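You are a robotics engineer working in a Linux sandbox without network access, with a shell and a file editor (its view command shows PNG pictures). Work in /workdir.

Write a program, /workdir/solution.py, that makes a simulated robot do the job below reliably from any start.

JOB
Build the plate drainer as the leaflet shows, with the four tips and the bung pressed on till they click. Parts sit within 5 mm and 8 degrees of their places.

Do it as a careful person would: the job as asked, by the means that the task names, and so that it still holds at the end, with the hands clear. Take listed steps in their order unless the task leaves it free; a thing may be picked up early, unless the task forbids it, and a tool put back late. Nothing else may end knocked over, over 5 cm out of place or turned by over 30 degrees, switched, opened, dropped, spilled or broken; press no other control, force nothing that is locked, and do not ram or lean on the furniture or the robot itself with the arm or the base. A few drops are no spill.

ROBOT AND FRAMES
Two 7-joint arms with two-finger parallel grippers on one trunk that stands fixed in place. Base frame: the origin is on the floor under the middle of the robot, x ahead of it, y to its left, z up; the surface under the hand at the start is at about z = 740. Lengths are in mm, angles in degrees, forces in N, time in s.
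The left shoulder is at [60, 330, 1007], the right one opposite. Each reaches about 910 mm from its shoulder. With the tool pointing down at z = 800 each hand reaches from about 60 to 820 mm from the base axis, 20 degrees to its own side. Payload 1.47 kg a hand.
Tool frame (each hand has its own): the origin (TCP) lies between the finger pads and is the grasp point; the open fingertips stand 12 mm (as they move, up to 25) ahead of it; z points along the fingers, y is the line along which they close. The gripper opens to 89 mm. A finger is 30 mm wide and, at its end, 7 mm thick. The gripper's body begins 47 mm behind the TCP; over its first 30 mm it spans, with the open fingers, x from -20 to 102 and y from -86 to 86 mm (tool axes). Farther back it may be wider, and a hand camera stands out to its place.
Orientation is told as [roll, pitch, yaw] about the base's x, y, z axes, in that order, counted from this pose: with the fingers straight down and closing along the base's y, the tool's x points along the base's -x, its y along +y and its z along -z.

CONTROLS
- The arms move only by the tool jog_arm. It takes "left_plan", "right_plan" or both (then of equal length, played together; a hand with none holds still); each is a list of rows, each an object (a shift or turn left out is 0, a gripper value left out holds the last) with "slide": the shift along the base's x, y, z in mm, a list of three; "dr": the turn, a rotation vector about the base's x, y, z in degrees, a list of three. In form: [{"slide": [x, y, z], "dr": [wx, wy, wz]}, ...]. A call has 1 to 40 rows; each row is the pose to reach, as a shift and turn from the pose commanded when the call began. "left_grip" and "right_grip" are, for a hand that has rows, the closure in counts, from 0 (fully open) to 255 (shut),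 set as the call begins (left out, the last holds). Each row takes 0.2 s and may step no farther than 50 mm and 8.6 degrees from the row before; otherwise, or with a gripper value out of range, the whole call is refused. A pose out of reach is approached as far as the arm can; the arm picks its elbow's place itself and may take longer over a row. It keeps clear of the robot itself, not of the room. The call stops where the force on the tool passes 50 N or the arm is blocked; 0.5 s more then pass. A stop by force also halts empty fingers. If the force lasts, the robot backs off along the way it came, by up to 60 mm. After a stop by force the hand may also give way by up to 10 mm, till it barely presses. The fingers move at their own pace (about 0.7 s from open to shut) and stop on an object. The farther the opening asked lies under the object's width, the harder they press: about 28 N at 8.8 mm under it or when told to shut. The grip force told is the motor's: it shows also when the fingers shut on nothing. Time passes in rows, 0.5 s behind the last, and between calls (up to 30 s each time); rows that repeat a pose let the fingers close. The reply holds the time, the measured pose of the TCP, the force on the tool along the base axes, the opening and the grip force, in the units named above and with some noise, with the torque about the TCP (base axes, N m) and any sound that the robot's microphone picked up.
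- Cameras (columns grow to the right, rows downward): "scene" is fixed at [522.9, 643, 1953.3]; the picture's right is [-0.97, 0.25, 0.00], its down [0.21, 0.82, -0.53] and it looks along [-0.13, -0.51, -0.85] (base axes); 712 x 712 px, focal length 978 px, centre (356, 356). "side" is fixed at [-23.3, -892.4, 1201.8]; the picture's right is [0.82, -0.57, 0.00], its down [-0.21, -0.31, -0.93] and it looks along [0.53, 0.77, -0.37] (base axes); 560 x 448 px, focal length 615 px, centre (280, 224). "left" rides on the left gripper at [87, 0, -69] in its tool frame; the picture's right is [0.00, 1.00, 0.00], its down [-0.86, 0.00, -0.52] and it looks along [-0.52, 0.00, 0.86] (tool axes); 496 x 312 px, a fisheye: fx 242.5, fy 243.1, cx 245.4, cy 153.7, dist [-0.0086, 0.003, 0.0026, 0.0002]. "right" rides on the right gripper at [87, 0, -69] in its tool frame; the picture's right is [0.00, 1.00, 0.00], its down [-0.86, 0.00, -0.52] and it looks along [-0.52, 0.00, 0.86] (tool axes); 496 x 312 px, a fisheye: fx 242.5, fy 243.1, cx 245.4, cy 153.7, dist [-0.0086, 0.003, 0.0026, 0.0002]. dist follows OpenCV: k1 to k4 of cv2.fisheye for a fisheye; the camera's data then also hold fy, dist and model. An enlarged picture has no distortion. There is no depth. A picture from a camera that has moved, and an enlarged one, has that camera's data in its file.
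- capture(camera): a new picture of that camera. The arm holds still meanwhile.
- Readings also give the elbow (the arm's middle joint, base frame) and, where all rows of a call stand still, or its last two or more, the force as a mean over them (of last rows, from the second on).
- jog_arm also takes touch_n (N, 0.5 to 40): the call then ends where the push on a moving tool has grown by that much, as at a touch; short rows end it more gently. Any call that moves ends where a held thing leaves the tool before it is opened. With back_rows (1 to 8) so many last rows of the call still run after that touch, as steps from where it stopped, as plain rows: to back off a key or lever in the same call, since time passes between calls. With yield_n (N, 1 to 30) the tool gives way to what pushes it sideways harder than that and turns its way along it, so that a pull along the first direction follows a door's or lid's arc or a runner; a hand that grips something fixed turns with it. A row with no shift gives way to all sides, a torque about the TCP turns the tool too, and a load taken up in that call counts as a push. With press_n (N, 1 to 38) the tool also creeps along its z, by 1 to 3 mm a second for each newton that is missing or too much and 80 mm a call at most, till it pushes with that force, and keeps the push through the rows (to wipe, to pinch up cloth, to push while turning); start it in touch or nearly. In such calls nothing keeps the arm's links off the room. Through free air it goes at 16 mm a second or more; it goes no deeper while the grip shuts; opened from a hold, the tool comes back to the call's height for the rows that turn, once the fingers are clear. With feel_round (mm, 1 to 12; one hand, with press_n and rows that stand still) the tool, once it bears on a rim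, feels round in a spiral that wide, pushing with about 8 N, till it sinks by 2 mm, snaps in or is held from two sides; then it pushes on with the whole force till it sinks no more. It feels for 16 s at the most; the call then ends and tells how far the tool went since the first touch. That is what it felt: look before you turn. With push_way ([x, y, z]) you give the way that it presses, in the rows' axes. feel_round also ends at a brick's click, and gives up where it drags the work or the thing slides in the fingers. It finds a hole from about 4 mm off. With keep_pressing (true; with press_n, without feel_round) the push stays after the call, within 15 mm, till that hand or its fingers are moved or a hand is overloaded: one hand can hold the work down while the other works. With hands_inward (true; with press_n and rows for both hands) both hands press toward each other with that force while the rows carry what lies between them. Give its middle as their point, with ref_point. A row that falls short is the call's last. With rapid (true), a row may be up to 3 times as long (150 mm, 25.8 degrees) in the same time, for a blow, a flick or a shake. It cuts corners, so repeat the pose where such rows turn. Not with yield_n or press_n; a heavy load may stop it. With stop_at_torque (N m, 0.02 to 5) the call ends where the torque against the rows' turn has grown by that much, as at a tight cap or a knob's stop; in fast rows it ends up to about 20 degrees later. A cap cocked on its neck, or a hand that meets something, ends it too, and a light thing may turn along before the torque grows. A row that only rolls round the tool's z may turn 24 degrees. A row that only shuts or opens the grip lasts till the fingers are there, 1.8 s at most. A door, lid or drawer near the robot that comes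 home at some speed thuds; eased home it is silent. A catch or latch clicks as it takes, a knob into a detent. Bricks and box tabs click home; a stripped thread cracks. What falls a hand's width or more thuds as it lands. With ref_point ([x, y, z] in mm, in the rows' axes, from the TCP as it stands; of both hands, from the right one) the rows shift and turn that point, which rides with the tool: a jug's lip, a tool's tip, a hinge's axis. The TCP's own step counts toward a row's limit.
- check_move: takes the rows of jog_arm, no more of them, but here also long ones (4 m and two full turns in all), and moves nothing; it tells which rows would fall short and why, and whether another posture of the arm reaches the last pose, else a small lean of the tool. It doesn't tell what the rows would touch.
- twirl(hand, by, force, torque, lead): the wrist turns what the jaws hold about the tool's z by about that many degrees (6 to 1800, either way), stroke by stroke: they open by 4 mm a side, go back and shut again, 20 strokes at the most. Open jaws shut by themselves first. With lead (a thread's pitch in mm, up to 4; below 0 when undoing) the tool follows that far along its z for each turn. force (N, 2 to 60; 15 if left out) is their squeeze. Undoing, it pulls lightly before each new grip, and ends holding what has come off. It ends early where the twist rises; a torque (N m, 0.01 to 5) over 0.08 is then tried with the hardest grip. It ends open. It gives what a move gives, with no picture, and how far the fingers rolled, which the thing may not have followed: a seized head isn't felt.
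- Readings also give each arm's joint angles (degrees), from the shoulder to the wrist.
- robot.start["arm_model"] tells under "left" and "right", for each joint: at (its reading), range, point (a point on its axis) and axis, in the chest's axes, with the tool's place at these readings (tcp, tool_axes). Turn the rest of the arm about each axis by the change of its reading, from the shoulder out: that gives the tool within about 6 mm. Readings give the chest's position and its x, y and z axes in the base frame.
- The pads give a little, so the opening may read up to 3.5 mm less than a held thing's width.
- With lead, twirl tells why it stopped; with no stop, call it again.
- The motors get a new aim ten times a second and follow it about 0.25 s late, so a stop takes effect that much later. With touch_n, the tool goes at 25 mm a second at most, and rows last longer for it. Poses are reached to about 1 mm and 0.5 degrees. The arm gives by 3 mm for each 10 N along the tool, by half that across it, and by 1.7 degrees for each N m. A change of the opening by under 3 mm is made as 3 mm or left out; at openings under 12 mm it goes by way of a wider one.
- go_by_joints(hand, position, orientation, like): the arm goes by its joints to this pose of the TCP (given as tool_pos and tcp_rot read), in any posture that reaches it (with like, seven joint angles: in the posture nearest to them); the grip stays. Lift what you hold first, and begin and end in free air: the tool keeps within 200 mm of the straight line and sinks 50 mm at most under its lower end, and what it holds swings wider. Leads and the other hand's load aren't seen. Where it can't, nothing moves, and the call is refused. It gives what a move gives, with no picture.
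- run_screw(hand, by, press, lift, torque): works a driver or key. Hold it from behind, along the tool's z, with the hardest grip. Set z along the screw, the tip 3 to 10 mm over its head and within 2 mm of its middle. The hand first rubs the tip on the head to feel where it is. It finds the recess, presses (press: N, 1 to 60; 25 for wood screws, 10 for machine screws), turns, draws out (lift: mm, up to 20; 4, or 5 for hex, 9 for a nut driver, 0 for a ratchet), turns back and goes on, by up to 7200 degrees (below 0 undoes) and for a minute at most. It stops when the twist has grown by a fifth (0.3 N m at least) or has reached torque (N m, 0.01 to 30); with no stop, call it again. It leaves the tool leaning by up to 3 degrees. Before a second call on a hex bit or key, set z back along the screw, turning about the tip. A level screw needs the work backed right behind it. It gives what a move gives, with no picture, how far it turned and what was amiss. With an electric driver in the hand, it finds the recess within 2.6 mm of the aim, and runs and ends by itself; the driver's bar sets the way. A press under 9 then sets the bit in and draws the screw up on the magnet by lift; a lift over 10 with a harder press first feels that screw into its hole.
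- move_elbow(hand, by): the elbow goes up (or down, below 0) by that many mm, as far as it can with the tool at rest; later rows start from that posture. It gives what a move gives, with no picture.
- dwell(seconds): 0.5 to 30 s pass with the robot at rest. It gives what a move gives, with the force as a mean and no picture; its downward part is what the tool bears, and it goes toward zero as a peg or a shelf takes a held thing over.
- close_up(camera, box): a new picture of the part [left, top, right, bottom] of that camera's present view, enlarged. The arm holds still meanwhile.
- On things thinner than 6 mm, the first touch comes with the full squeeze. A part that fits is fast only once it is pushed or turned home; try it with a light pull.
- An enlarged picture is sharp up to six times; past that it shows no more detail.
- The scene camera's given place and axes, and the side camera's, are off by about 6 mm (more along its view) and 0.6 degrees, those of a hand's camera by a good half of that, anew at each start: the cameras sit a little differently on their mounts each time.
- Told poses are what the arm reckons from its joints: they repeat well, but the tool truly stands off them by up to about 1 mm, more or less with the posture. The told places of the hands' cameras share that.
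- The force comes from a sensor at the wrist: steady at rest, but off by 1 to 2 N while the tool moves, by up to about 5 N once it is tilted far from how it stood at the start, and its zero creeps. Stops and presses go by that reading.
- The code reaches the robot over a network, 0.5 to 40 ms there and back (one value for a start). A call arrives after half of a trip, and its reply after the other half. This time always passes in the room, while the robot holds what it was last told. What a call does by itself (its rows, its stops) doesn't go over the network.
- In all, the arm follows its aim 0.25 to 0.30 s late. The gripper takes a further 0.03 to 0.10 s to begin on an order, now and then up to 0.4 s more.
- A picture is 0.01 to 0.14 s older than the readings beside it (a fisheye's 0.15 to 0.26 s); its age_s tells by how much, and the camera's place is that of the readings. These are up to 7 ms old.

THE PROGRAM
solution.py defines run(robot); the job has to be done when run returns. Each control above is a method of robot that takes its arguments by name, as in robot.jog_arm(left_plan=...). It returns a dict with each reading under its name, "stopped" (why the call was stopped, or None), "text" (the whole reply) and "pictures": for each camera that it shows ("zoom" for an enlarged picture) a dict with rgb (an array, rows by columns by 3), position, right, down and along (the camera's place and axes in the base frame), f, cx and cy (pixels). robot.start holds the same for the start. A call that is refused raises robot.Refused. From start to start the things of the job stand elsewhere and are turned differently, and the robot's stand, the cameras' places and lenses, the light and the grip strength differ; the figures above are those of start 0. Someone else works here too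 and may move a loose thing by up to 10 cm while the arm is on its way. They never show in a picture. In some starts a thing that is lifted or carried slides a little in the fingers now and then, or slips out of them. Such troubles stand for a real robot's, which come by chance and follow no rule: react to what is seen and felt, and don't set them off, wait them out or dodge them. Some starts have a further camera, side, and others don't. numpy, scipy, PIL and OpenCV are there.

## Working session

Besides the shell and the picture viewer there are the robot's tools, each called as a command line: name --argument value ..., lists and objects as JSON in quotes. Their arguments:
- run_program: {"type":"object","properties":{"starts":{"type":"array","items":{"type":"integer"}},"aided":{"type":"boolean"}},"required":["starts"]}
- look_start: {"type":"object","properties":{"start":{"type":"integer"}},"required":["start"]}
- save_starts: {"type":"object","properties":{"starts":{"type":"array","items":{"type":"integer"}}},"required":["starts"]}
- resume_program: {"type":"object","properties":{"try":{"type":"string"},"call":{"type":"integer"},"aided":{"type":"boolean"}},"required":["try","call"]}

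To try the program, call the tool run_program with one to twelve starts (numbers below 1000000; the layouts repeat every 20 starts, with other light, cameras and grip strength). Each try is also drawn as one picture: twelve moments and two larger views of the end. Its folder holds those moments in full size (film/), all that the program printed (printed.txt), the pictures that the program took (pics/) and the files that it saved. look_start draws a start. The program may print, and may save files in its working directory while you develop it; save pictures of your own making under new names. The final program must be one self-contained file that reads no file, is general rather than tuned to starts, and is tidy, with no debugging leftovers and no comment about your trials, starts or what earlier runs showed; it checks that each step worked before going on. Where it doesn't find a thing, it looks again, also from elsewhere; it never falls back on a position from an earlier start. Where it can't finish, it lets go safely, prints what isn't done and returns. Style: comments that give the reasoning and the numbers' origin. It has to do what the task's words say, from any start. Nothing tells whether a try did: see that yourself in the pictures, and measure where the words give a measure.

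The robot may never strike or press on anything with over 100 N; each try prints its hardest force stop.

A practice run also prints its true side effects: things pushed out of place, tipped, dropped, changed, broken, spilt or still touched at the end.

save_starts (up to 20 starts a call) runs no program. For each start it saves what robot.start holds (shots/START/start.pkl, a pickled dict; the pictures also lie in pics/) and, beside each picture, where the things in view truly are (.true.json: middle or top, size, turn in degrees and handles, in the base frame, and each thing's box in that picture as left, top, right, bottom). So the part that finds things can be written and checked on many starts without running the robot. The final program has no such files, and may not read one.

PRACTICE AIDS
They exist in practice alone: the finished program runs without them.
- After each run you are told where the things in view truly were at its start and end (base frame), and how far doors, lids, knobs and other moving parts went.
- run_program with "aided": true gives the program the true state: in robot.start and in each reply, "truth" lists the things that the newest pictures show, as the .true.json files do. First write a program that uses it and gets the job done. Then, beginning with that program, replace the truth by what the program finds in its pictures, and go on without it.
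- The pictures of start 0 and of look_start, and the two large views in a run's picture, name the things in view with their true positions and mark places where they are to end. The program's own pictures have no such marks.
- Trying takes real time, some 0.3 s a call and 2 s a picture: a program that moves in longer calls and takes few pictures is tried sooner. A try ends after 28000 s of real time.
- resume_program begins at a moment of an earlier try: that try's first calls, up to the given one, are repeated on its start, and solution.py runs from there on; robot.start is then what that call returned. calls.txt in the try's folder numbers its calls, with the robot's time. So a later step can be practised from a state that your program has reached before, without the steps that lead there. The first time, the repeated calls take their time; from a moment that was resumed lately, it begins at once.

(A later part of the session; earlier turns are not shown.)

```bash
cd /workdir && cat src/p3_hand.py src/p4_scene.py
```

```text
# ---------------------------------------------------------------- the arms

class Hand:
    """One arm with its gripper and camera. `state` holds the newest readings and is shared by both."""

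    def __init__(self, robot, name, state):
        self.robot, self.name, self.state = robot, name, state
        model = robot.start['arm_model'][name]
        self.shoulder = np.add(state['chest position'], model['point'][0])
        self.side = 1 if name == 'left' else -1
        self.rest = tool_pose((330, 500 * self.side, 1030), 30 * self.side)  # out of the other hand's way
        self.roll_sign = -np.sign(np.dot(model['axis'][6], model['tool_axes'][2]))
        picture = robot.start['pictures'].get(name) or robot.capture(camera=name)['pictures'][name]
        camera = pose(picture['position'])
        camera[:3, :3] = Rotation.from_matrix(np.transpose([picture[k] for k in ('right', 'down', 'along')])).as_matrix()
        self.mount, self.lens, self.aim = inv(self.pose) @ camera, picture, self.pose
        self.grey = np.array([168, 174, 190])  # how the base's floor shows, till it has been measured

    @property
    def pose(self):
        T = pose(self.state[self.name + '_tool_pos'])
        T[:3, :3] = Rotation.from_euler('xyz', self.state[self.name + '_tcp_rot'], degrees=True).as_matrix() * (-1, 1, -1)
        return T

    @property
    def opening(self):
        return self.state[self.name + '_opening']

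    @property
    def force(self):
        return np.array(self.state[self.name + '_ft_force'])

    @property
    def joints(self):
        return self.state[self.name + '_joint angles']

    @property
    def strained(self):
        """Joints 1 and 3 wind up against each other as the hand goes round and round, and the wrist may flip over."""
        return max(abs(self.joints[k]) for k in (0, 2, 4)) > 120 or self.joints[5] < 0

    def bearing(self, T):
        return np.degrees(np.arctan2(T[..., 1, 3] - self.shoulder[1], T[..., 0, 3] - self.shoulder[0]))

    def posture(self, T):
        """The stretch from shoulder to wrist, and the angles of joints 5 to 7 if the elbow is up.

        By the arm model the upper arm is 298 mm long and the forearm 351 mm, with its axis 13 degrees
        steeper than that line; the wrist lies 247 mm behind the TCP and 76 mm off the tool's axis.
        """
        x, z = T[..., :3, 0], T[..., :3, 2]
        behind = T[..., :3, 3] - 247 * z - self.shoulder
        forearm = unit(behind) - 0.7 * Z
        for _ in range(3):
            hinge = unit(np.cross(forearm, z))
            wrist = behind - 76 * np.cross(z, hinge)
            stretch, level = norm(wrist, axis=-1), unit(wrist * (1, 1, 0))
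            pitch = np.arcsin(wrist[..., 2] / stretch) - np.radians(13) \
                - np.arccos(np.minimum((351 ** 2 + stretch ** 2 - 298 ** 2) / (2 * 351 * stretch), 1))
            forearm = level * np.cos(pitch)[..., None] + Z * np.sin(pitch)[..., None]
        roll = np.degrees(np.arctan2((x * hinge).sum(-1), (x * np.cross(z, hinge)).sum(-1)))
        return stretch, angle_between(hinge, np.cross(Z, level)), angle_between(forearm, z), roll

    def roll(self, T):
        return self.posture(T)[3]

    def effort(self, T):
        """A cost that grows toward the ends of the arm's reach (139 to 649 mm to the wrist) and of the wrist's turns.
        With joint 6 straight the wrist would flip over."""
        stretch, swivel, bend, roll = self.posture(T)
        body, tilt = T[..., :2, 3] - 120 * T[..., :2, 2], tilt_of(T @ DOWN)
        apart = norm(body - self.shoulder[:2] * (1, -1), axis=-1)  # the other shoulder is in the way within 200 mm
        excesses = (stretch - 560) / 35, (330 - stretch) / 45, (300 - apart) / 40, (swivel - 65) / 20, (42 - bend) / 12, (bend - 115) / 12
        cost = sum(np.maximum(excess, 0) ** 2 for excess in excesses) + (roll / 105) ** 4 + (tilt / 55) ** 4
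        possible = (165 < stretch) & (stretch < 636) & (apart > 220) & (swivel < 105) & (bend > 12) & (abs(roll) < 150) & (tilt < 95)
        return np.where(possible, cost, np.inf)

    def within_reach(self, T):
        """The pose, drawn toward the shoulder as far as need be."""
        T = T.copy()
        for _ in range(60):
            if self.posture(T)[0] > 628:
                T[:2, 3] += 0.015 * (self.shoulder - T[:3, 3])[:2]
        return T

    def call(self, control, **arguments):
        try:
            return getattr(self.robot, control)(**arguments)
        except self.robot.Refused as refusal:
            raise Trouble(f'{control} was refused: {refusal}') from None

    def plan_for(self, rows):
        plan = [{'slide': (T[:3, 3] - self.aim[:3, 3]).tolist(), 'dr': twist(T @ inv(self.aim))[3:].tolist()} for T in rows]
        return {self.name + '_plan': plan}

    def play(self, rows, opening=None, **options):
        """One jog through these tool poses. Returns why it stopped, or None."""
        if opening is not None:
            options[self.name + '_grip'] = int(np.clip(round(255 * (1 - opening / 89.3)), 0, 255))
        self.state.update(self.call('jog_arm', **self.plan_for(rows), **options))
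        # Rows count from the commanded pose, which is not told. Joint friction keeps the tool up to
        # 0.5 mm off it, either way; taking over half of each miss corrects that without hunting.
        miss = twist(inv(rows[-1]) @ self.pose)
        astray = self.state['stopped'] or 'press_n' in options or norm(miss) > 2.5
        self.aim = self.pose if astray else rows[-1] @ pose(miss[:3] / 2, miss[3:] / 2)
        return self.state['stopped']

    def numbers(self, goals):
        """Place, tilt and heading of the present aim and of each goal. Between these the tool moves evenly;
        the headings are counted on so that the wrist turns the way that its range allows."""
        poses = np.array([self.aim, *goals])
        near = self.bearing(poses) + np.r_[self.roll_sign * self.joints[6], self.roll(poses[1:])]
        headings = near + wrap(yaw_of(poses @ DOWN) - near)
        return np.array([np.r_[T[:3, 3], twist(flat(0, 0, 0, -yaw) @ T @ DOWN)[3:], yaw] for T, yaw in zip(poses, headings)])

    @staticmethod
    def pose_of(numbers):
        return flat(*numbers[:3], numbers[6]) @ pose(turn=numbers[3:6]) @ DOWN

    def rows_along(self, numbers, step, turn=8):
        """Evenly spaced rows along a line through the numbers, from behind the first to the last."""
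        steps = np.diff(numbers, axis=0)
        counts = np.r_[0, np.cumsum(np.maximum(norm(steps[:, :3], axis=1) / step, norm(steps[:, 3:], axis=1) / turn) + 1e-6)]
        at = np.linspace(0, counts[-1], int(counts[-1]) + 2)[1:]
        return [self.pose_of(row) for row in np.transpose([np.interp(at, counts, column) for column in numbers.T])]

    def rows(self, goals, step, turn=8):
        """Through the goals in straight lines. The arm lags, so a repeated row keeps each corner."""
        numbers = self.numbers(goals)
        return [T for k, goal in enumerate(goals) for T in self.rows_along(numbers[k:k + 2], step, turn) + [goal]]

    def can_follow(self, rows):
        """From its present posture; a check takes 40 rows at most."""
        return 'fall short' not in self.call('check_move', **self.plan_for(rows[::-1 - len(rows) // 40][::-1]))['text']

    def missed(self, T):
        return norm(self.pose[:3, 3] - T[:3, 3])

    def follow(self, rows, opening=None, **options):
        """Returns why it stopped, or None."""
        for k in range(0, len(rows), 21):  # 21 rows turn by less than 180 degrees
            if self.play(rows[k:k + 21], opening, **options):
                return self.state['stopped']
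            if self.missed(rows[k:k + 21][-1]) > 20:
                return 'out of reach'
        return None

    def move(self, *goals, step=45.0, **options):
        return self.follow(self.rows(goals, step), **options)

    def travel(self, *goals, rows=None, step=45.0, opening=None):
        """A move through free air, which has to arrive."""
        stopped = self.follow(rows or self.rows(goals, step), opening)
        if not stopped and self.missed(goals[-1]) > 4:
            stopped = self.move(goals[-1], step=step)
        if stopped or self.missed(goals[-1]) > 4:
            raise Trouble(f'the {self.name} hand did not arrive ({stopped or "out of reach"})')

    def unwind(self):
        """To its place of rest by the joints, into the posture that has the elbow up and all joints near mid range."""
        if self.aim[2, 3] < self.rest[2, 3] - 20:  # the tool may sink by 50 mm on the way
            self.move(raised(self.aim, self.rest[2, 3] - self.aim[2, 3]))
        angles = Rotation.from_matrix(self.rest[:3, :3] * (-1, 1, -1)).as_euler('xyz', degrees=True)
        self.state.update(self.call('go_by_joints', hand=self.name, position=self.rest[:3, 3].tolist(),
                                    orientation=angles.tolist(), like=[-30, -30, 0, 135, 0, 75, 0]))
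        self.aim = self.pose

    def grip(self, opening):
        self.play([self.aim] * 2, opening)

    def look(self, points=None):
        """A wide picture, or one enlarged (six times at most) to just hold these points."""
        if points is None:
            return View(self, self.call('capture', camera=self.name)['pictures'][self.name])
        wide = View(self, self.lens)
        pixels = np.clip(wide.project(points), 0, wide.size)
        half = np.clip(np.ptp(pixels, axis=0).max() / 2 + 12, wide.size[0] / 12, wide.size[1] / 2)
        middle = np.clip((pixels.min(0) + pixels.max(0)) / 2, half, wide.size - half)
        box = [int(v) for v in (*(middle - half), *(middle + half))]
        return View(self, self.call('close_up', camera=self.name, box=box)['pictures']['zoom'])


# ---------------------------------------------------------------- what is on the table

CRUISE = TABLE + 143  # an empty hand travels above the tallest part, a prong with its tip (130 mm)


class Thing:
    """Something on the table. It goes along with its parent: a stand, the part it sits in, or a hand."""

    def __init__(self, kind, local, parent=None):
        self.kind, self.local, self.parent = kind, local, parent
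        self.lost = False  # it is only somewhere near its pose
        self.fallen = False  # it lies or leans in some way of its own
        self.clicked = False
        self.grasp = None  # while it is held
        self.tries = 0  # to put it in, since it was grasped
        self.origin = self.pose  # where it was last picked up

    @property
    def pose(self):
        return self.local if self.parent is None else self.parent.pose @ self.local

    def put(self, T, parent):
        self.local, self.parent = T if parent is None else inv(parent.pose) @ T, parent

    @property
    def points(self):
        return apply(self.pose, self.kind.shape.edges[:, :3])

    @property
    def middle(self):
        return apply(self.pose, self.kind.shape.middle)


@dataclass(eq=False)
class Seat:
    """Where a part belongs: `locals` on the parts of the seats in `bearers`, `depth` below where it first meets them."""
    kind: Kind
    bearers: list
    locals: list
    depth: float
    part: Thing = None

    @property
    def hosts(self):
        return [seat.part for seat in self.bearers]

    @property
    def pose(self):
        """Upright, even where the host leans: what counts is where the part goes in."""
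        entries = [host.pose @ raised(local, self.depth) for host, local in zip(self.hosts, self.locals)]
        return raised(flat(*np.mean([T[:3, 3] for T in entries], axis=0), yaw_of(entries[0])), -self.depth)

    def take(self, part):
        self.part, part.parent, part.local, part.fallen = part, self.hosts[0], self.locals[0], False

    def holds(self, T):
        """Whether a part at `T` is in this seat: its foot within 3 mm, and leaning by no more than its play allows."""
        off = inv(self.pose) @ T @ self.kind.symmetries
        return ((norm(off[:, :3, 3], axis=1) < 3) & (tilt_of(off) < 5) & (abs(yaw_of(off)) < 8)).any()


def leaflet_steps(base):
    """The seats of the leaflet's steps 2 to 8; the base of step 1 stays where it lies."""
    def in_base(kind, places, z, depth, yaw=0):
        return [Seat(kind, [Seat(BASE, [], [], 0, base)], [flat(x, y, z, yaw)], depth) for x, y in places]

    rails, prongs, holder = in_base(RAIL, RAIL_SEATS, FLOOR, 16), in_base(PRONG, SOCKETS, FLOOR, 22), in_base(HOLDER, [POCKET], FLOOR, 12, 90)
    return [rails,
            [Seat(HOOP, list(rails), [flat(x, -42, 0, 90), flat(x, 42, 0, 90)], 22) for x in RAIL_HOLES],
            in_base(BUNG, [DRAIN], 8.5, 9.5),
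            prongs,
            [Seat(TIP, [prong], [flat(0, 0, 104)], 10) for prong in prongs],
            holder,
            [Seat(DIVIDER, holder, [flat(x, 0, 4.5, 90)], 82.5) for x in (-15, 15)]]


class Scene:
    def __init__(self):
        self.things, self.steps = [], []
        self.clutter = np.zeros(GRID.shape[:2], np.uint8)  # where something else lies
        self.safe = np.zeros(GRID.shape[:2], np.uint8)  # where there surely is table

    def known(self, *but):
        return [thing for thing in self.things if thing not in but and not thing.lost]

    def others(self, *but):
        return [(thing.kind.shape, thing.pose) for thing in self.known(*but)]

    def held_by(self, hand):
        return next((thing for thing in self.things if thing.parent is hand), None)

    def loose(self, kind):
        fitted = [seat.part for seats in self.steps for seat in seats]
        return [thing for thing in self.things if thing.kind is kind and thing not in fitted]

    def open_seats(self):
        return [seat for seat in itertools.chain(*self.steps) if seat.part is None]

    def has_room_for(self, kind, T):
        """False where what was seen at `T` is just another part of the kind, which is known to be there."""
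        return all(norm(thing.middle - apply(T, kind.shape.middle)) > 9 for thing in self.known() if thing.kind is kind)

    def sunk(self, shape, T):
        """How deep a shape at `T` would be in the table or in the base's floor."""
        points = shape.underside(T)
        floor = TABLE + FLOOR * (abs(apply(inv(self.things[0].pose), points)[:, :2]) < BASE.shape.bounds[1, :2]).all(1)
        return max((floor - points[:, 2]).max(), 0)

    def map_table(self, views):
        """The table reaches at least as far as the things that stand on it. What is neither table nor kit is clutter."""
        paint(self.safe, np.vstack([thing.points for thing in self.things]), 1)
        table = overhead(views, Look(None, 0, 'grey', 0, 0), self.others())[..., 3]
        covered = np.zeros_like(self.safe)
        for thing in self.things:
            paint(covered, thing.points, 1)
        foreign = np.uint8(table < 0.35) * (1 - widened(covered, 20))
        regions = cv2.connectedComponents(1 - cv2.morphologyEx(foreign, cv2.MORPH_OPEN, np.ones((2, 2))), connectivity=4)[1]
        self.clutter = np.uint8(regions != read(regions, self.things[0].middle))

    def terrain(self, *but, clutter=45):
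        """The height of everything; clutter is taken for 45 mm, more than the caps and rings next door have."""
        heights = np.float32(TABLE + clutter * self.clutter)
        boxes = np.vstack([apply(thing.pose, thing.kind.shape.boxes) for thing in self.known(*but)])
        for box in boxes[np.argsort(boxes[..., 2].max(1))]:
            paint(heights, box, float(box[:, 2].max()))
        return heights

    def risk(self, *but):
        """How bad it would be to drop a part there: by walls and tall things, among hoops, or off the table."""
        terrain, tangle = self.terrain(*but), np.zeros_like(self.safe)
        for thing in self.known(*but):
            if thing.kind in (HOOP, LEAFLET):
                paint(tangle, thing.points, 1)
        layers = [(4.0, tangle, 20), (2.0, terrain > TABLE + 70, 50), (0.7, terrain > TABLE + 12, 15),
                  (1.5, 1 - self.safe, 35), (2.0, 1 - self.safe, 5)]
        return cv2.blur(sum(weight * widened(np.uint8(layer), by) for weight, layer, by in layers), (9, 9))

    def crowding(self, T, opening, but=None):
        """A cost for each thing within 14 mm of the hand; infinite if one would touch it."""
        points = apply(T, hand_bulk(opening))
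        if points[:, 2].min() < TABLE + 0.5:
            return np.inf
        cost = 6.0 * read(self.clutter, points[points[:, 2] < TABLE + 45]).any()
        for thing in self.known(but):
            gap = gap_to(thing.kind.shape, apply(inv(thing.pose), points))
            if gap < 1.5:
                return np.inf
            cost += ((14 - gap) / 6) ** 2
        return cost


def gap_to(shape, points):
    """The distance from the points to a shape, if it is under 14 mm."""
    near = points[((points > shape.bounds[0] - 14) & (points < shape.bounds[1] + 14)).all(1)]
    return min(shape.distance(near), 14) if len(near) else 14


def lift_needed(terrain, points):
    """By how much a set of points (or each of many sets) must rise to be above the terrain."""
    return (read(terrain, points) - points[..., 2]).max(-1)


def bulk_of(hand, part):
    """Points on a hand and on what it holds, in the tool frame."""
    points = hand_bulk(round(hand.opening))[::7]
    return points if part is None else np.vstack([points, apply(part.local, part.kind.shape.edges[::3, :3])])


def low_way(scene, hand, part, goal):
    """Rows that carry a part to `goal` 15 mm above all that is on the way.

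    Of many curves it takes the one that is short, low and clear of bad places, so that a part that
    slips out does not fall far and can be picked up again.
    """
    ends, share = hand.numbers([goal]), np.linspace(0, 1, 41)[:, None]
    numbers = ends[0] + ramp(share, 0.15, 0.85) * (ends[1] - ends[0])
    bends = np.random.default_rng(0).normal(size=(2, 240, 1, 2)) * np.linspace(0, 220, 240)[:, None, None]
    poses = np.tile([hand.pose_of(row) for row in numbers], (240, 1, 1, 1))
    poses[..., :2, 3] = ends[0, :2] + share * (ends[1] - ends[0])[:2] + 3 * share * (1 - share) * ((1 - share) * bends[0] + share * bends[1])
    poses[..., 2, 3] += 15 + lift_needed(widened(scene.terrain(part), 12), apply(poses, bulk_of(hand, part)))
    poses[..., 2, 3] = maximum_filter1d(poses[..., 2, 3], 5)  # the arm cuts corners
    carried = apply(poses @ part.local, part.kind.shape.boxes[[0, -1]].reshape(-1, 3))
    weight = 1 + (carried[..., 2].min(-1) - TABLE) / 50 + read(scene.risk(part), carried.mean(-2)) + np.minimum(hand.effort(poses), 200) / 4
    best = poses[(weight[:, 1:] * norm(np.diff(poses[..., :3, 3], axis=1), axis=2)).sum(1).argmin()]
    numbers[:, :3] = best[:, :3, 3]
    numbers[:3, 2], numbers[-3:, 2] = np.maximum(numbers[:3, 2], ends[0, 2]), np.maximum(numbers[-3:, 2], ends[1, 2])
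    return (hand.rows_along(np.array([ends[0], numbers[0]]), 12) + [hand.pose_of(numbers[0])] + hand.rows_along(numbers, 22)
            + [hand.pose_of(numbers[-1])] + hand.rows_along(np.array([numbers[-1], ends[1]]), 18) + [goal])
```

```bash
cd /workdir && cat src/p5_plan.py
```

```text
# ---------------------------------------------------------------- choosing hand and grasp

@dataclass
class Plan:
    """Who picks which part, and how. With `via`, the part is first brought to that pose: to be
    handed over to `taker` with the grasp `second`, or else to be set down."""
    cost: float
    hand: Hand = None
    part: Thing = None
    grasp: Grasp = None
    via: np.ndarray = None
    taker: Hand = None
    second: Grasp = None


def cheaper(*plans):
    return min(plans, key=lambda plan: plan.cost)


def cruising(T, points):
    """The pose straight above or below `T` at which these points in it clear everything."""
    return raised(T, CRUISE - apply(T, points)[:, 2].min())


# Where the hands may meet, their fingertips' middle: the y axis runs from the right hand to the left.
MEETINGS = np.array([flat(x, y, 950, yaw) @ pose(turn=(0, spin, 0)) for x in (340, 410, 480) for y in (-100, 0, 100)
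                     for yaw in (-25, 0, 25) for spin in range(0, 360, 30)])


class Planner:
    def __init__(self, scene, hands):
        self.scene, self.hands = scene, hands
        self.failed = []  # (hand, tool pose) of picks that did not work

    def effort(self, hand, tools):
        """At these poses and on the way down to them."""
        above = tools.copy()
        above[..., 2, 3] = np.maximum(tools[..., 2, 3], CRUISE + 28)
        cost = np.maximum(hand.effort(tools), hand.effort(above))
        for T in [T for by, T in self.failed if by is hand]:
            cost = cost + 12 * ((norm(tools[..., :3, 3] - T[:3, 3], axis=-1) < 15) & (abs(tools - T)[..., :3, :3].max((-1, -2)) < 0.4))
        return cost

    def crowding(self, part, where, grasp):
        """On the hand's way in and once it has shut. The last 2 mm are left out: the fingertips may end on what bears the part."""
        cost, upright = 0, min(abs(where[2, 2]), where[2, :3] @ grasp.back) > 0.99
        for by in (0,) if upright else (0, 15, 35, 70):
            cost = max(cost, self.scene.crowding(raised(where @ grasp.backed(by), 2), grasp.opening, part))
            if cost == np.inf or gap_to(part.kind.shape, apply(grasp.backed(by), hand_bulk(grasp.opening))) < 1.5:
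                return np.inf
        if part.fallen and self.scene.crowding(raised(where @ grasp.tool, 2), grasp.width, part) == np.inf:
            return np.inf
        return cost

    def best_turn(self, hand, part, where, grasp):
        """The (cost, turn) that suits the hand best, of the turns that leave a part at `where` the same."""
        turns, best = part.kind.symmetries, (np.inf, None)
        efforts = self.effort(hand, where @ turns @ grasp.tool)
        for k in np.argsort(efforts):
            if efforts[k] < best[0]:
                cost = efforts[k] + self.crowding(part, where, grasp.turned(turns[k]))
                best = (cost, turns[k]) if cost < best[0] else best
        return best

    def plan(self, seat):
        """Straight to the seat if that can be done, else by way of the other hand, else by way of a better place."""
        parts = self.scene.loose(seat.kind)
        parts = [part for part in parts if part.fallen][:1] or parts

        @functools.cache
        def at_seat(hand, grasp):
            return grasp.cost + self.best_turn(hand, parts[0], seat.pose, grasp)[0]

        best = self.direct(parts, at_seat)
        if best.cost > 20:
            best = cheaper(best, self.by_other_hand(parts[0], at_seat))
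        if best.hand is None:
            best = self.by_better_place(parts[0])
        if best.hand is None:
            raise Trouble(f'no hand can get at the {seat.kind.name}')
        return best

    def direct(self, parts, at_seat):
        best = Plan(np.inf)
        for grasp, hand, part in itertools.product(parts[0].kind.grasps, self.hands, parts):
            # A parked hand has to change places first. A part at the end of a row comes out more freely.
            cost = 0.4 * (abs(hand.pose[1, 3]) > 480) + sum(norm(other.middle - part.middle) < 50 for other in parts)
            if cost + grasp.cost < best.cost and cost + at_seat(hand, grasp) < best.cost:
                more, turn = self.best_turn(hand, part, part.pose, grasp)
                if turn is not None:
                    best = cheaper(best, Plan(cost + at_seat(hand, grasp) + more, hand, part, grasp.turned(turn)))
        return best

    def pinches(self, part, hands):
        """Yields the ways to pick a part up as it lies, about in the order of their cost.

        They are drawn at random: the hand leans, the fingertips `bite` past the pinched point, which lies
        `aside` of the fingers' middle, and the fingers open by more or less `slack`.
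        """
        random, count, up = np.random.default_rng(len(self.failed)), 40000, part.pose[2, :3]
        points, axes, widths, extras = map(np.array, zip(*part.kind.pinches))
        odds = np.exp(-(axes @ up / 0.3) ** 2 - extras / 8) * (abs(axes @ up) < 0.65)
        k = random.choice(len(odds), count, p=odds / odds.sum())
        axes, widths, slope = axes[k] * random.choice([-1, 1], (count, 1)), widths[k], axes[k] @ up
        lean, bite, aside, slack = (random.choice(values, count) for values in (
            np.arange(-30, 55, 7.5), (2, 3, 4, 5, 6, 8, 12), (-12, -6, 0, 6, 12), (5, 8, 11)))
        backs = unit(np.cross(axes, np.cross(up, axes)))
        tools = frame(points[k], axes, Rotation.from_rotvec(lean[:, None] * axes, degrees=True).apply(-backs))
        tools[:, :3, 3] += aside[:, None] * tools[:, :3, 0] + (bite - fingertip(widths))[:, None] * tools[:, :3, 2]
        own = extras[k] + (slope / 0.2) ** 2 + (lean / 20) ** 2 + abs(aside) / 8 + 8 / bite + (11 - slack) / 2.5
        costs = np.array([self.effort(hand, part.pose @ tools) for hand in hands]) + own
        terrain = self.scene.terrain(part, clutter=0)
        for opening in np.unique(widths + slack):  # the map of heights quickly sorts out those that collide
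            rest = np.flatnonzero((widths + slack == opening) & np.isfinite(costs).any(0))
            for bulk in (gripper_shape(opening).boxes.reshape(-1, 3), hand_bulk(opening)[::5]):
                hit = lift_needed(terrain, apply(part.pose @ tools[rest], bulk)) > 1.5
                costs[:, rest[hit]], rest = np.inf, rest[~hit]
        # Of pinches that are much alike, the cheapest that fits stands for all.
        families = np.rint(np.c_[tools[:, :3, 1], points[k] / 4, (lean + 1) / 15, aside / 13, bite > 4.5])
        tries = collections.Counter()
        for side, n in zip(*np.unravel_index(np.argsort(costs, axis=None)[:np.isfinite(costs).sum()], costs.shape)):
            family = side, *families[n]
            tries[family] += 1
            for back in (backs[n], -tools[n, :3, 2]) if tries[family] < 4 else ():
                grasp = Grasp(tools[n], widths[n], widths[n] + slack[n], own[n], back)
                if (crowding := self.crowding(part, part.pose, grasp)) < np.inf:
                    tries[family] = np.inf
                    yield costs[side, n], Plan(costs[side, n] + crowding, hands[side], part, grasp)
                    break

    def meeting(self, plan, taker, second, risk):
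        """The plan, ending with a hand-over at the place that suits both arms best."""
        left, right = (plan.grasp, second)[::plan.hand.side]
        across = unit(right.tool[:3, 2] - left.tool[:3, 2])
        up = unit(np.cross(across, np.cross(0.001 * left.tool[:3, 0] - left.tool[:3, 2], across)))  # also if they face each other
        poses = MEETINGS @ inv(frame((left.tool[:3, 3] + right.tool[:3, 3]) / 2, across, up))
        costs = plan.hand.effort(poses @ plan.grasp.tool) + taker.effort(poses @ second.tool) + read(risk, MEETINGS[:, :3, 3]) / 3
        return replace(plan, cost=plan.cost + costs.min(), via=poses[costs.argmin()], taker=taker, second=second)

    @staticmethod
    def fit_together(first, second):
        """Whether two hands can hold a part, and come and go along their fingers. Their bodies are known less well."""
        points, shape = hand_bulk(second.opening), hand_shape(first.opening)
        for one, two in ((0, 0), (0, 15), (15, 0), (0, 40), (40, 0)):
            placed = apply(inv(first.tool @ pose((0, 0, -one))) @ second.tool @ pose((0, 0, -two)), points)
            if gap_to(shape, placed) < 2 or gap_to(shape, placed[points[:, 2] < -20]) < 8:
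                return False
        return True

    def by_other_hand(self, part, at_seat):
        """One hand picks the part up as it lies and holds it out; the other takes it as it has to go in."""
        best, risk = Plan(np.inf), self.scene.risk(part)
        turns = part.kind.symmetries[::3 if part.kind.turns == 24 else 1]
        takers = {giver: taker for giver, taker in (self.hands, self.hands[::-1])
                  if min(at_seat(taker, grasp) for grasp in part.kind.grasps) < np.inf}
        for least, first in itertools.islice(self.pinches(part, list(takers)), 150 * bool(takers)):
            if least + 8 > best.cost:
                break
            taker = takers[first.hand]
            for grasp, turn in itertools.product(part.kind.grasps, turns):
                plan, second = replace(first, cost=first.cost + at_seat(taker, grasp) + 4), grasp.turned(turn)
                if plan.cost + 2 < best.cost and second.tool[:3, 2] @ first.grasp.tool[:3, 2] < 0.6:
                    plan = self.meeting(plan, taker, second, risk)
                    if plan.cost < best.cost and self.fit_together(first.grasp, second):
                        best = plan
        if best.hand is not None:
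            points = [apply(grasp.tool, hand_bulk(grasp.opening)) for grasp in (best.grasp, best.second)]
            best.via = cruising(best.via, np.vstack([*points, part.kind.shape.edges[:, :3]]))
        return best

    def by_better_place(self, part):
        best, spots = Plan(np.inf), self.free_spots(part)
        for least, plan in itertools.islice(self.pinches(part, self.hands), 100):
            if least + 8 > best.cost:
                break
            cost, where = self.resting_place(plan.hand, part, plan.grasp, spots)
            best = cheaper(best, replace(plan, cost=plan.cost + cost, via=where))
        return best

    def free_spots(self, part):
        """The terrain, and the places on it (with their costs) that have most room and that both hands reach well."""
        terrain = self.scene.terrain(part)
        room = CELL * cv2.distanceTransform(np.uint8(terrain <= TABLE) * self.scene.safe, cv2.DIST_L2, 5)[::8, ::8]
        places, room = GRID[::8, ::8][room > 12], room[room > 12]
        tools = np.array([[tool_pose((*place, TABLE + 30), heading) for heading in (-60, 0, 60)] for place in places])
        costs = 250 / room + read(self.scene.risk(part), places) + sum(np.minimum(hand.effort(tools).min(1), 8) for hand in self.hands)
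        best = np.argsort(costs)[:16]
        return widened(terrain, 8), places[best], costs[best] - costs.min()

    def resting_place(self, hand, part, grasp, spots):
        """The (cost, pose) at which to let go of a part so that it stands up, or at least lies on its side."""
        terrain, places, costs = spots
        shape = part.kind.shape
        poses = np.array([tool_pose((0, 0, 0), heading, lean) for heading in range(0, 360, 30)
                          for lean in (-28, -15, 0, 15, 30, 45, 55)]) @ inv(grasp.tool)
        own, points = shape.boxes.reshape(-1, 3), apply(grasp.tool, hand_bulk(grasp.opening)[::5])
        drop = np.maximum(apply(poses, own)[..., 2].min(1) - apply(poses, points)[..., 2].min(1), 0)
        poses[:, :2, 3] -= apply(poses, [shape.middle])[:, 0, :2]
        poses[:, 2, 3] += drop - apply(poses, own)[..., 2].min(1)
        poses = np.array([flat(*place, TABLE) @ poses for place in places])
        tilt = tilt_of(poses)
        outcome = np.interp(tilt, (0, 15, 40, 90, 110, 135), (0, 1, 8, 14, 15, 28)) if part.kind.look else abs(tilt - 90) / 10
        costs = costs[:, None] + self.effort(hand, poses @ grasp.tool) + outcome + drop / 3
        costs[lift_needed(terrain, apply(poses, np.vstack([points, shape.edges[::3, :3]]))) > 2] = np.inf
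        return costs.min(), poses.reshape(-1, 4, 4)[costs.argmin()]

    def side_view(self, hand, part):
        """The tool pose from which a free hand sees most squarely what the other one holds, or None."""
        holder = part.parent
        tools = np.array([tool_pose((0, 0, 0), heading, lean) for heading in range(0, 360, 15) for lean in (-28, -14, 0)] * 2)
        cameras, distances = tools @ hand.mount, np.repeat([310, 380], len(tools) // 2)
        tools[:, :3, 3] = part.middle - distances[:, None] * cameras[:, :3, 2] - cameras[:, :3, 3]
        tools[:, 2, 3] = np.maximum(tools[:, 2, 3], CRUISE + 28)
        toward_own_side = (tools[:, 1, 3] - holder.pose[1, 3]) * hand.side
        costs = hand.effort(tools) / 2 - 12 * abs(cameras[:, :3, 2] @ holder.pose[:3, 1]) + distances / 40 - toward_own_side / 40
        for T in tools[np.argsort(costs)[:np.isfinite(costs).sum()]]:
            points = apply(inv(holder.pose) @ T, hand_bulk(89))
            if self.scene.crowding(T, 89) < 2.5 and hand_shape(round(holder.opening)).distance(points[::5]) > 25:
                return T
        return None

    def viewpoint(self, hand, target, azimuth):
        """The (cost, tool pose) for a look at the target from above and from that side."""
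        tools = np.array([cruising(tool_pose((0, 0, 0), heading, lean), [(-16, 0, 26)])
                          for heading in range(0, 360, 20) for lean in (0, 15, 30)])
        tools, radii = np.tile(tools, (4, 1, 1)), np.repeat([150, 110, 70, 20], len(tools))
        eyes = target[:2] + radii[:, None] * flat(0, 0, 0, azimuth)[:2, 0]
        tools[:, :2, 3] = eyes - (tools @ hand.mount)[:, :2, 3]
        cameras = tools @ hand.mount
        aside = angle_between(unit(target - cameras[:, :3, 3]), cameras[:, :3, 2])
        costs = hand.effort(tools) / 2 + (aside / 18) ** 2 + (150 - radii) / 25
        return next(((costs[k], tools[k]) for k in np.argsort(costs)
                     if costs[k] < 15 and self.scene.crowding(tools[k], 89) < 2.5), (15, None))
```

```bash
cd /workdir && sed -n 1,320p src/p6_job.py
```

```text
# ---------------------------------------------------------------- getting about and finding things

# Survey places (x, y to the hand's own side, lean): the first two see the whole table, the rest see behind things.
SURVEY = [(540, 330, 31), (390, 380, 10)]
SECOND_SURVEY = [(380, 170, 10), (600, 170, 20), (580, 490, 20)]


class Scout:
    """Moves the hands about the table and keeps the scene true to it."""

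    def __init__(self, robot):
        state = dict(robot.start)
        self.hands = [Hand(robot, name, state) for name in ('left', 'right')]
        self.scene, self.base = Scene(), None
        self.planner = Planner(self.scene, self.hands)

    def above(self, hand, T):
        return cruising(T, np.vstack([bulk_of(hand, self.scene.held_by(hand)), (-16, 0, 26), (16, 0, 26)]))

    def rise(self, hand):
        T = self.above(hand, hand.aim)
        if T[2, 3] > hand.aim[2, 3] + 3:
            hand.travel(T, step=30)

    def park(self, hand):
        if hand.missed(hand.rest) > 20:
            self.rise(hand)
            if hand.can_follow(rows := self.way(hand, hand.rest)):
                hand.travel(hand.rest, rows=rows)
        if hand.strained or hand.missed(hand.rest) > 20:
            hand.unwind()

    def refresh(self, hand):
        self.park(hand)
        hand.unwind()

    def other(self, hand):
        return self.hands[hand is self.hands[0]]

    def take_turn(self, hand):
        self.park(self.other(hand))

    def way(self, hand, goal):
        """Rows over everything to `goal`; nearer to the robot where the leaflet or the other hand is too close."""
        start, bulk = hand.aim, np.vstack([hand_bulk(89)[::7], bulk_of(hand, self.scene.held_by(hand))])
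        tall = [(thing.kind.shape, thing.pose) for thing in self.scene.things if thing.kind is LEAFLET]
        tall.append((hand_shape(round(self.other(hand).opening)), self.other(hand).pose))

        def room(way):
            points = apply(np.array(hand.rows(way, 45)), bulk).reshape(-1, 3)
            return min(gap_to(shape, apply(inv(T), points)) for shape, T in tall)

        ways = [[goal]]
        for back in (0, 50, 100):
            x = min(start[0, 3], goal[0, 3]) - back
            ways.append([flat(x - T[0, 3], 0, 0) @ T for T in (start, goal)] + [goal])
        return hand.rows(ways[0] if room(ways[0]) == 14 else max(ways, key=room), 45)

    def fly(self, hand, goal, opening=None):
        """An arm that falls short of a row strays from its way, so each way is checked first."""
        self.rise(hand)
        if not hand.can_follow(rows := self.way(hand, goal)):
            self.refresh(hand)
            if not hand.can_follow(rows := self.way(hand, goal)):
                raise Trouble(f'the {hand.name} hand cannot get there')
        hand.travel(goal, rows=rows, opening=opening)

    def survey(self, places):
        views = []
        for hand in self.hands:
            self.take_turn(hand)
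            for x, y, lean in places:
                self.fly(hand, tool_pose((x, y * hand.side, 1030), 0, lean), opening=None if self.scene.held_by(hand) else 89)
                views.append(hand.look())
        return views

    def circle(self, target, count, points=None):
        """Pictures of a place from several sides, by the free hand that gets round it best."""
        tours = {hand: [self.planner.viewpoint(hand, target, 45 + 360 * k / count) for k in range(count)]
                 for hand in self.hands if self.scene.held_by(hand) is None}
        hand, views = min(tours, key=lambda hand: sum(cost for cost, _ in tours[hand]) + 2 * (abs(hand.pose[1, 3]) > 480)), []
        stops = sorted([T for _, T in tours[hand] if T is not None], key=hand.roll)
        self.take_turn(hand)
        for T in stops[::-1 if hand.roll(hand.aim) > 0 else 1]:
            try:
                self.fly(hand, T, opening=89)
            except Trouble:
                continue  # the other sides will do
            views.append(hand.look(points))
        return views

    def find(self, kind, count, views, ignore=()):
        """Poses of up to `count` things of a kind. If the views do not show them all, more are added to them."""
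        others = self.scene.others(*[t for t in self.scene.things if t in ignore or t.parent in ignore])
        for places in (SECOND_SURVEY, None):
            found = [fit.pose for merit, fit in search(kind.look, views, count, others)
                     if merit > kind.look.merit - (0 if places else 0.15)]
            if len(found) == count or not places:
                return found
            views += self.survey(places)

    def find_base(self, hand):
        """From above the table's middle, else from nearer and farther and to either side."""
        for x, y in ((470, 60), (400, -120), (580, 0), (470, 250)):
            self.fly(hand, hand.within_reach(tool_pose((x, y * hand.side, 1030), 0, 15)))
            view = hand.look()
            for _, fit in search(BASE.look, [view], 1, []):
                fit = Fit(BASE.shape, fit.pose, [view], (4, 4, 4, 0.6, 0.6, 1))
                if fit.support > 0.6:
                    return flat(*fit.pose[:2, 3], TABLE, yaw_of(fit.pose)), view
        raise Trouble('the base was not found')

    def calibrate(self, hand):
        """Look at the base from three sides and at the fingers against its plain floor."""
        self.take_turn(hand)
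        told = hand.mount
        for _ in range(4):
            hand.mount = told
            base, overview = self.find_base(hand)
            sides = [tool_pose(base[:3, 3] + (0, 0, 165), yaw_of(base) + turn) for turn in (0, 180, 90, 270)]
            lengthways = min(sides[:2], key=lambda T: abs(hand.roll(T))) @ pose((30, 0, 0))
            sights = []
            for T in sorted(sorted(sides, key=lambda T: abs(hand.roll(T)))[:3], key=hand.roll) + [lengthways]:
                self.fly(hand, hand.within_reach(T), opening=89)
                sights.append([hand.look()])
            if Fit(BASE.shape, base, sights[-1], (4, 4, 4, 0.6, 0.6, 1)).support < 0.6:
                continue
            hand.travel(raised(hand.aim, -65))
            sights[-1], fingers = [hand.look()], []
            for opening in (89, 37):
                hand.grip(opening)
                edges = gripper_shape(hand.opening).edges[:, :3]
                parts = [edges] if opening < 50 else [edges[edges[:, 1] > 0], edges[edges[:, 1] < 0]]
                fingers.append([hand.look(apply(hand.pose, part)) for part in parts])
            base, _ = calibrate(hand, base, sights, [])
            base, agreed = calibrate(hand, base, sights, fingers)
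            if agreed:
                floor = overview.project(apply(base, [(x, y, FLOOR) for x in range(-110, 50, 20) for y in range(-60, 30, 20)]))
                floor = floor[overview.inside(floor)].astype(int)
                hand.grey = np.median(overview.rgb[floor[:, 1], floor[:, 0]], axis=0) + 4
                return base, overview
        raise Trouble(f'the {hand.name} camera could not be calibrated on the base')

    def take_stock(self):
        views = [View(hand, hand.lens) for hand in self.hands]
        for hand in self.hands:
            self.refresh(hand)
        views += self.survey(SURVEY)
        for hand in self.hands[::-1]:
            base, overview = self.calibrate(hand)
            views.append(overview)
        self.base = Thing(BASE, base)
        self.scene.things, self.scene.steps = [self.base], leaflet_steps(self.base)
        self.find_missing(views)
        for seats in self.scene.steps:  # fill each row from its far end, so that no part has to pass those that are in
            parts = self.scene.loose(seats[0].kind)
            if parts and seats[0].kind in (HOOP, PRONG, RAIL):
                source = apply(inv(base), parts[0].middle)
                seats.sort(key=lambda seat: -norm(seat.locals[0][:2, 3] - source[:2]))

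    def find_missing(self, views):
        """Search for all of the kit that is not known yet: big things first, as they hide the small ones."""
        for kind, count, part, slots in KIT:
            missing = count - sum(thing.kind is kind for thing in self.scene.things)
            for T in self.find(kind, missing, views) if missing else ():
                thing = Thing(kind, T)
                self.scene.things += [thing] + [Thing(part, flat(x, y, STAND_FLOOR), thing) for x, y in slots]
        self.scene.map_table(views)

    def around(self, thing):
        """The (shape, pose) of all that may hide a thing."""
        others = self.scene.others(thing) + [(gripper_shape(hand.opening), hand.pose) for hand in self.hands]
        return [(shape, T) for shape, T in others if norm(T[:3, 3] - thing.middle) < 330]

    def measure(self, thing, views, play, least, start=None):
        """Fit a thing where it should be, turning about its foot. True, and its pose is updated, if it is there."""
        T = thing.pose if start is None else start
        axes = None if thing.fallen else T
        fit = Fit(thing.kind.shape, T, views, np.array(play) * (1, 1, 1, 1, 1, thing.kind.turns == 2), axes, self.around(thing))
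        there = fit.seen > 12 and fit.support > least
        if there:
            thing.put(fit.pose, thing.parent)
        return there

    def measure_on_table(self, thing, views, least=0.5):
        level = flat(*thing.pose[:2, 3], TABLE, yaw_of(thing.pose))
        return self.measure(thing, views, (2, 2, 0.6, 0.15, 0.15, 1), least, level)

    def find_again(self, thing):
        """The base or a stand is not where it was: search the table anew."""
        found = self.find(thing.kind, 1, self.survey(SURVEY), [thing])
        if not found:
            raise Trouble(f'the {thing.kind.name} was not found again')
        thing.put(found[0], None)

    def locate(self, part):
        """Find a part that fell or was moved, however it lies: near where it was, then ever farther from there.

        Wide pictures give guesses and enlarged ones test them. A part that is really there gets a
        support over 0.6 unless it is half hidden; holes, shadows and rims get 0.5 at most.
        """
        kind, best = part.kind, (0.0, None)
        places = sorted(itertools.product((300, 500, 700), range(-400, 401, 200)), key=lambda at: norm(at - part.middle[:2]))
        for place, sides in [(part.middle[:2], 4), (part.middle[:2], 5), *((place, 4) for place in places)]:
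            for score, T in self.guesses(part, place, self.circle(np.r_[place, TABLE + 20], sides))[:3]:
                close = self.circle(apply(T, kind.shape.middle), 3, apply(T, kind.shape.edges[:, :3]))
                for shift in (2.5, 1.5):
                    fit = fit_fallen(kind, T, close, self.scene, shift, kind.twins)
                    T = fit.pose
                if fit.seen > 12 and self.scene.has_room_for(kind, T):
                    if fit.support > 0.6:
                        return self.note(part, T)
                    best = max(best, (fit.support + score / 2, T), key=lambda pair: pair[0])
            if best[0] > 0.72 and sides == 5:
                break
        if best[0] <= 0.72:
            raise Hopeless(f'the {kind.name} is nowhere to be seen')
        return self.note(part, best[1])

    def guesses(self, part, place, views):
        """The (score, pose) at which the views may show a lost part, best first.

        It may well be where it was let go, or have dropped into a seat or back into its stand.
        """
        if len(views) < 2:
            return []
        kind = part.kind
        likely = [part.pose, part.origin] + [seat.pose for seat in self.scene.open_seats() if seat.kind is kind and all(seat.hosts)]
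        guesses = Volume(views, place, kind, self.scene).guesses(6) + [(0.4, T) for T in likely if norm(T[:2, 3] - place) < 150]
        fits = [(score, fit_fallen(kind, T, views, self.scene, 2.5)) for score, T in guesses if score > 0.22]
        return [(score, fit.pose) for score, fit in sorted(fits, key=lambda pair: -pair[0] - pair[1].support)
                if score + fit.support > 0.75 and self.scene.has_room_for(kind, fit.pose)]

    def note(self, part, T):
        """Where a lost part was found: it may have dropped right into a seat, or stand as it did."""
        part.lost = False
        T = raised(T, min(self.scene.sunk(part.kind.shape, T), 3))  # its height is what looks from above tell worst
        for seat in self.scene.open_seats():
            if seat.kind is part.kind and all(seat.hosts) and seat.holds(T) and (part.clicked or not part.kind.press):
                return seat.take(part)
        part.fallen = tilt_of(T) > 5 or abs(T[2, 3] - TABLE) > 2.5
        if part.kind.turns == 24 and tilt_of(T) % 175 > 5:  # any roll is as good: let a pinch's axis be level
            T = frame(T[:3, 3], unit(np.cross(Z, T[:3, 2])), T[:3, 2])
        part.put(T, None)


# ---------------------------------------------------------------- the job

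# Offsets for new tries at a hole; the narrowest, a divider's slot, leaves 0.8 mm a side.
NUDGES = [(0, 0), (0, 0), (0, 0.8), (0, -0.8), (1, 0), (-1, 0), (1, 1), (-1, -1), (1, -1), (-1, 1)]


class Job(Scout):
    # ---- picking up and setting down

    def sight(self, hand, part):
        """Measure a part that is to be picked; it or its stand may have been moved."""
        stand = part.parent
        if stand is not None and not self.measure_on_table(stand, [hand.look()], 0.35):
            self.find_again(stand)
            raise Trouble(f'the {stand.kind.name} had been moved')
        views = [hand.look(part.points)]
        if part.fallen:
            there = self.measure(part, views, (0.6, 0.6, 0.6, 0.6, 0.6, 0.6), 0.3)
        elif stand is None:
            there = self.measure_on_table(part, views, 0.4)
        else:
            there = self.measure(part, views, (0.6, 0.6, 0.3, 0.8, 0.8, 0.7), 0.4)
        if not there:
            part.lost = True
            raise Trouble(f'the {part.kind.name} is not where it was')

    def grab(self, hand, part, grasp):
        """Shut the fingers on a part. They draw it into their middle plane; along them it stays where it was seen."""
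        x, _, z, _, pitch, _ = twist(inv(hand.pose) @ part.pose @ grasp.tool)
        hand.grip(0)
        if not max(grasp.width - 3.5, 1.5) < hand.opening < grasp.width + 2.5:
            hand.grip(grasp.opening)
            raise Trouble(f'the fingers did not shut on the {part.kind.name}')
        if part.grasp is None:
            part.origin = part.pose
        part.local, part.parent = pose((x, 0, z), (0, pitch, 0)) @ inv(grasp.tool), hand
        part.grasp, part.tries, part.clicked = grasp, 0, False

    def check_hold(self, part):
        if part.parent.opening < part.grasp.width / 2:
            raise Trouble(f'the {part.kind.name} slipped out')

    def fit_held(self, part, views, play):
        """The play counts in the tool's axes, from between the pads."""
        return Fit(part.kind.shape, part.pose, views, play, part.parent.pose @ pose((0, 0, 17)), self.around(part))

    def confirm(self, part, fit, least):
        self.check_hold(part)
        if fit.support < least:
            raise Trouble(f'the {part.kind.name} is not in the fingers as it was')
        part.put(fit.pose, part.parent)

    def pick(self, plan):
        hand, part, grasp = plan.hand, plan.part, plan.grasp
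        self.take_turn(hand)
        self.planner.failed.append((hand, part.pose @ grasp.tool))
        tips = apply(grasp.tool, (0, 0, fingertip(grasp.opening)))
        clear = ((part.kind.shape.edges[:, :3] - tips) @ grasp.back).max() + 10  # the fingers are off the part from here

        def tool(back):
            return part.pose @ grasp.backed(back)

        start = max(self.above(hand, tool(clear)), tool(clear), key=lambda T: T[2, 3])
        stops = [start, tool(0)] + ([] if plan.via is None else [plan.via @ grasp.tool])
        if hand.strained or not hand.can_follow(hand.rows(stops, 45)):
            self.refresh(hand)
            if not hand.can_follow(hand.rows(stops, 45)):
                raise Trouble(f'the {hand.name} arm cannot take the {part.kind.name} in that way')
        self.fly(hand, start, opening=grasp.opening)
        self.sight(hand, part)
        if hand.pose[2, 3] > tool(clear)[2, 3] + 44:
            hand.travel(raised(tool(clear), 20), step=30)
```

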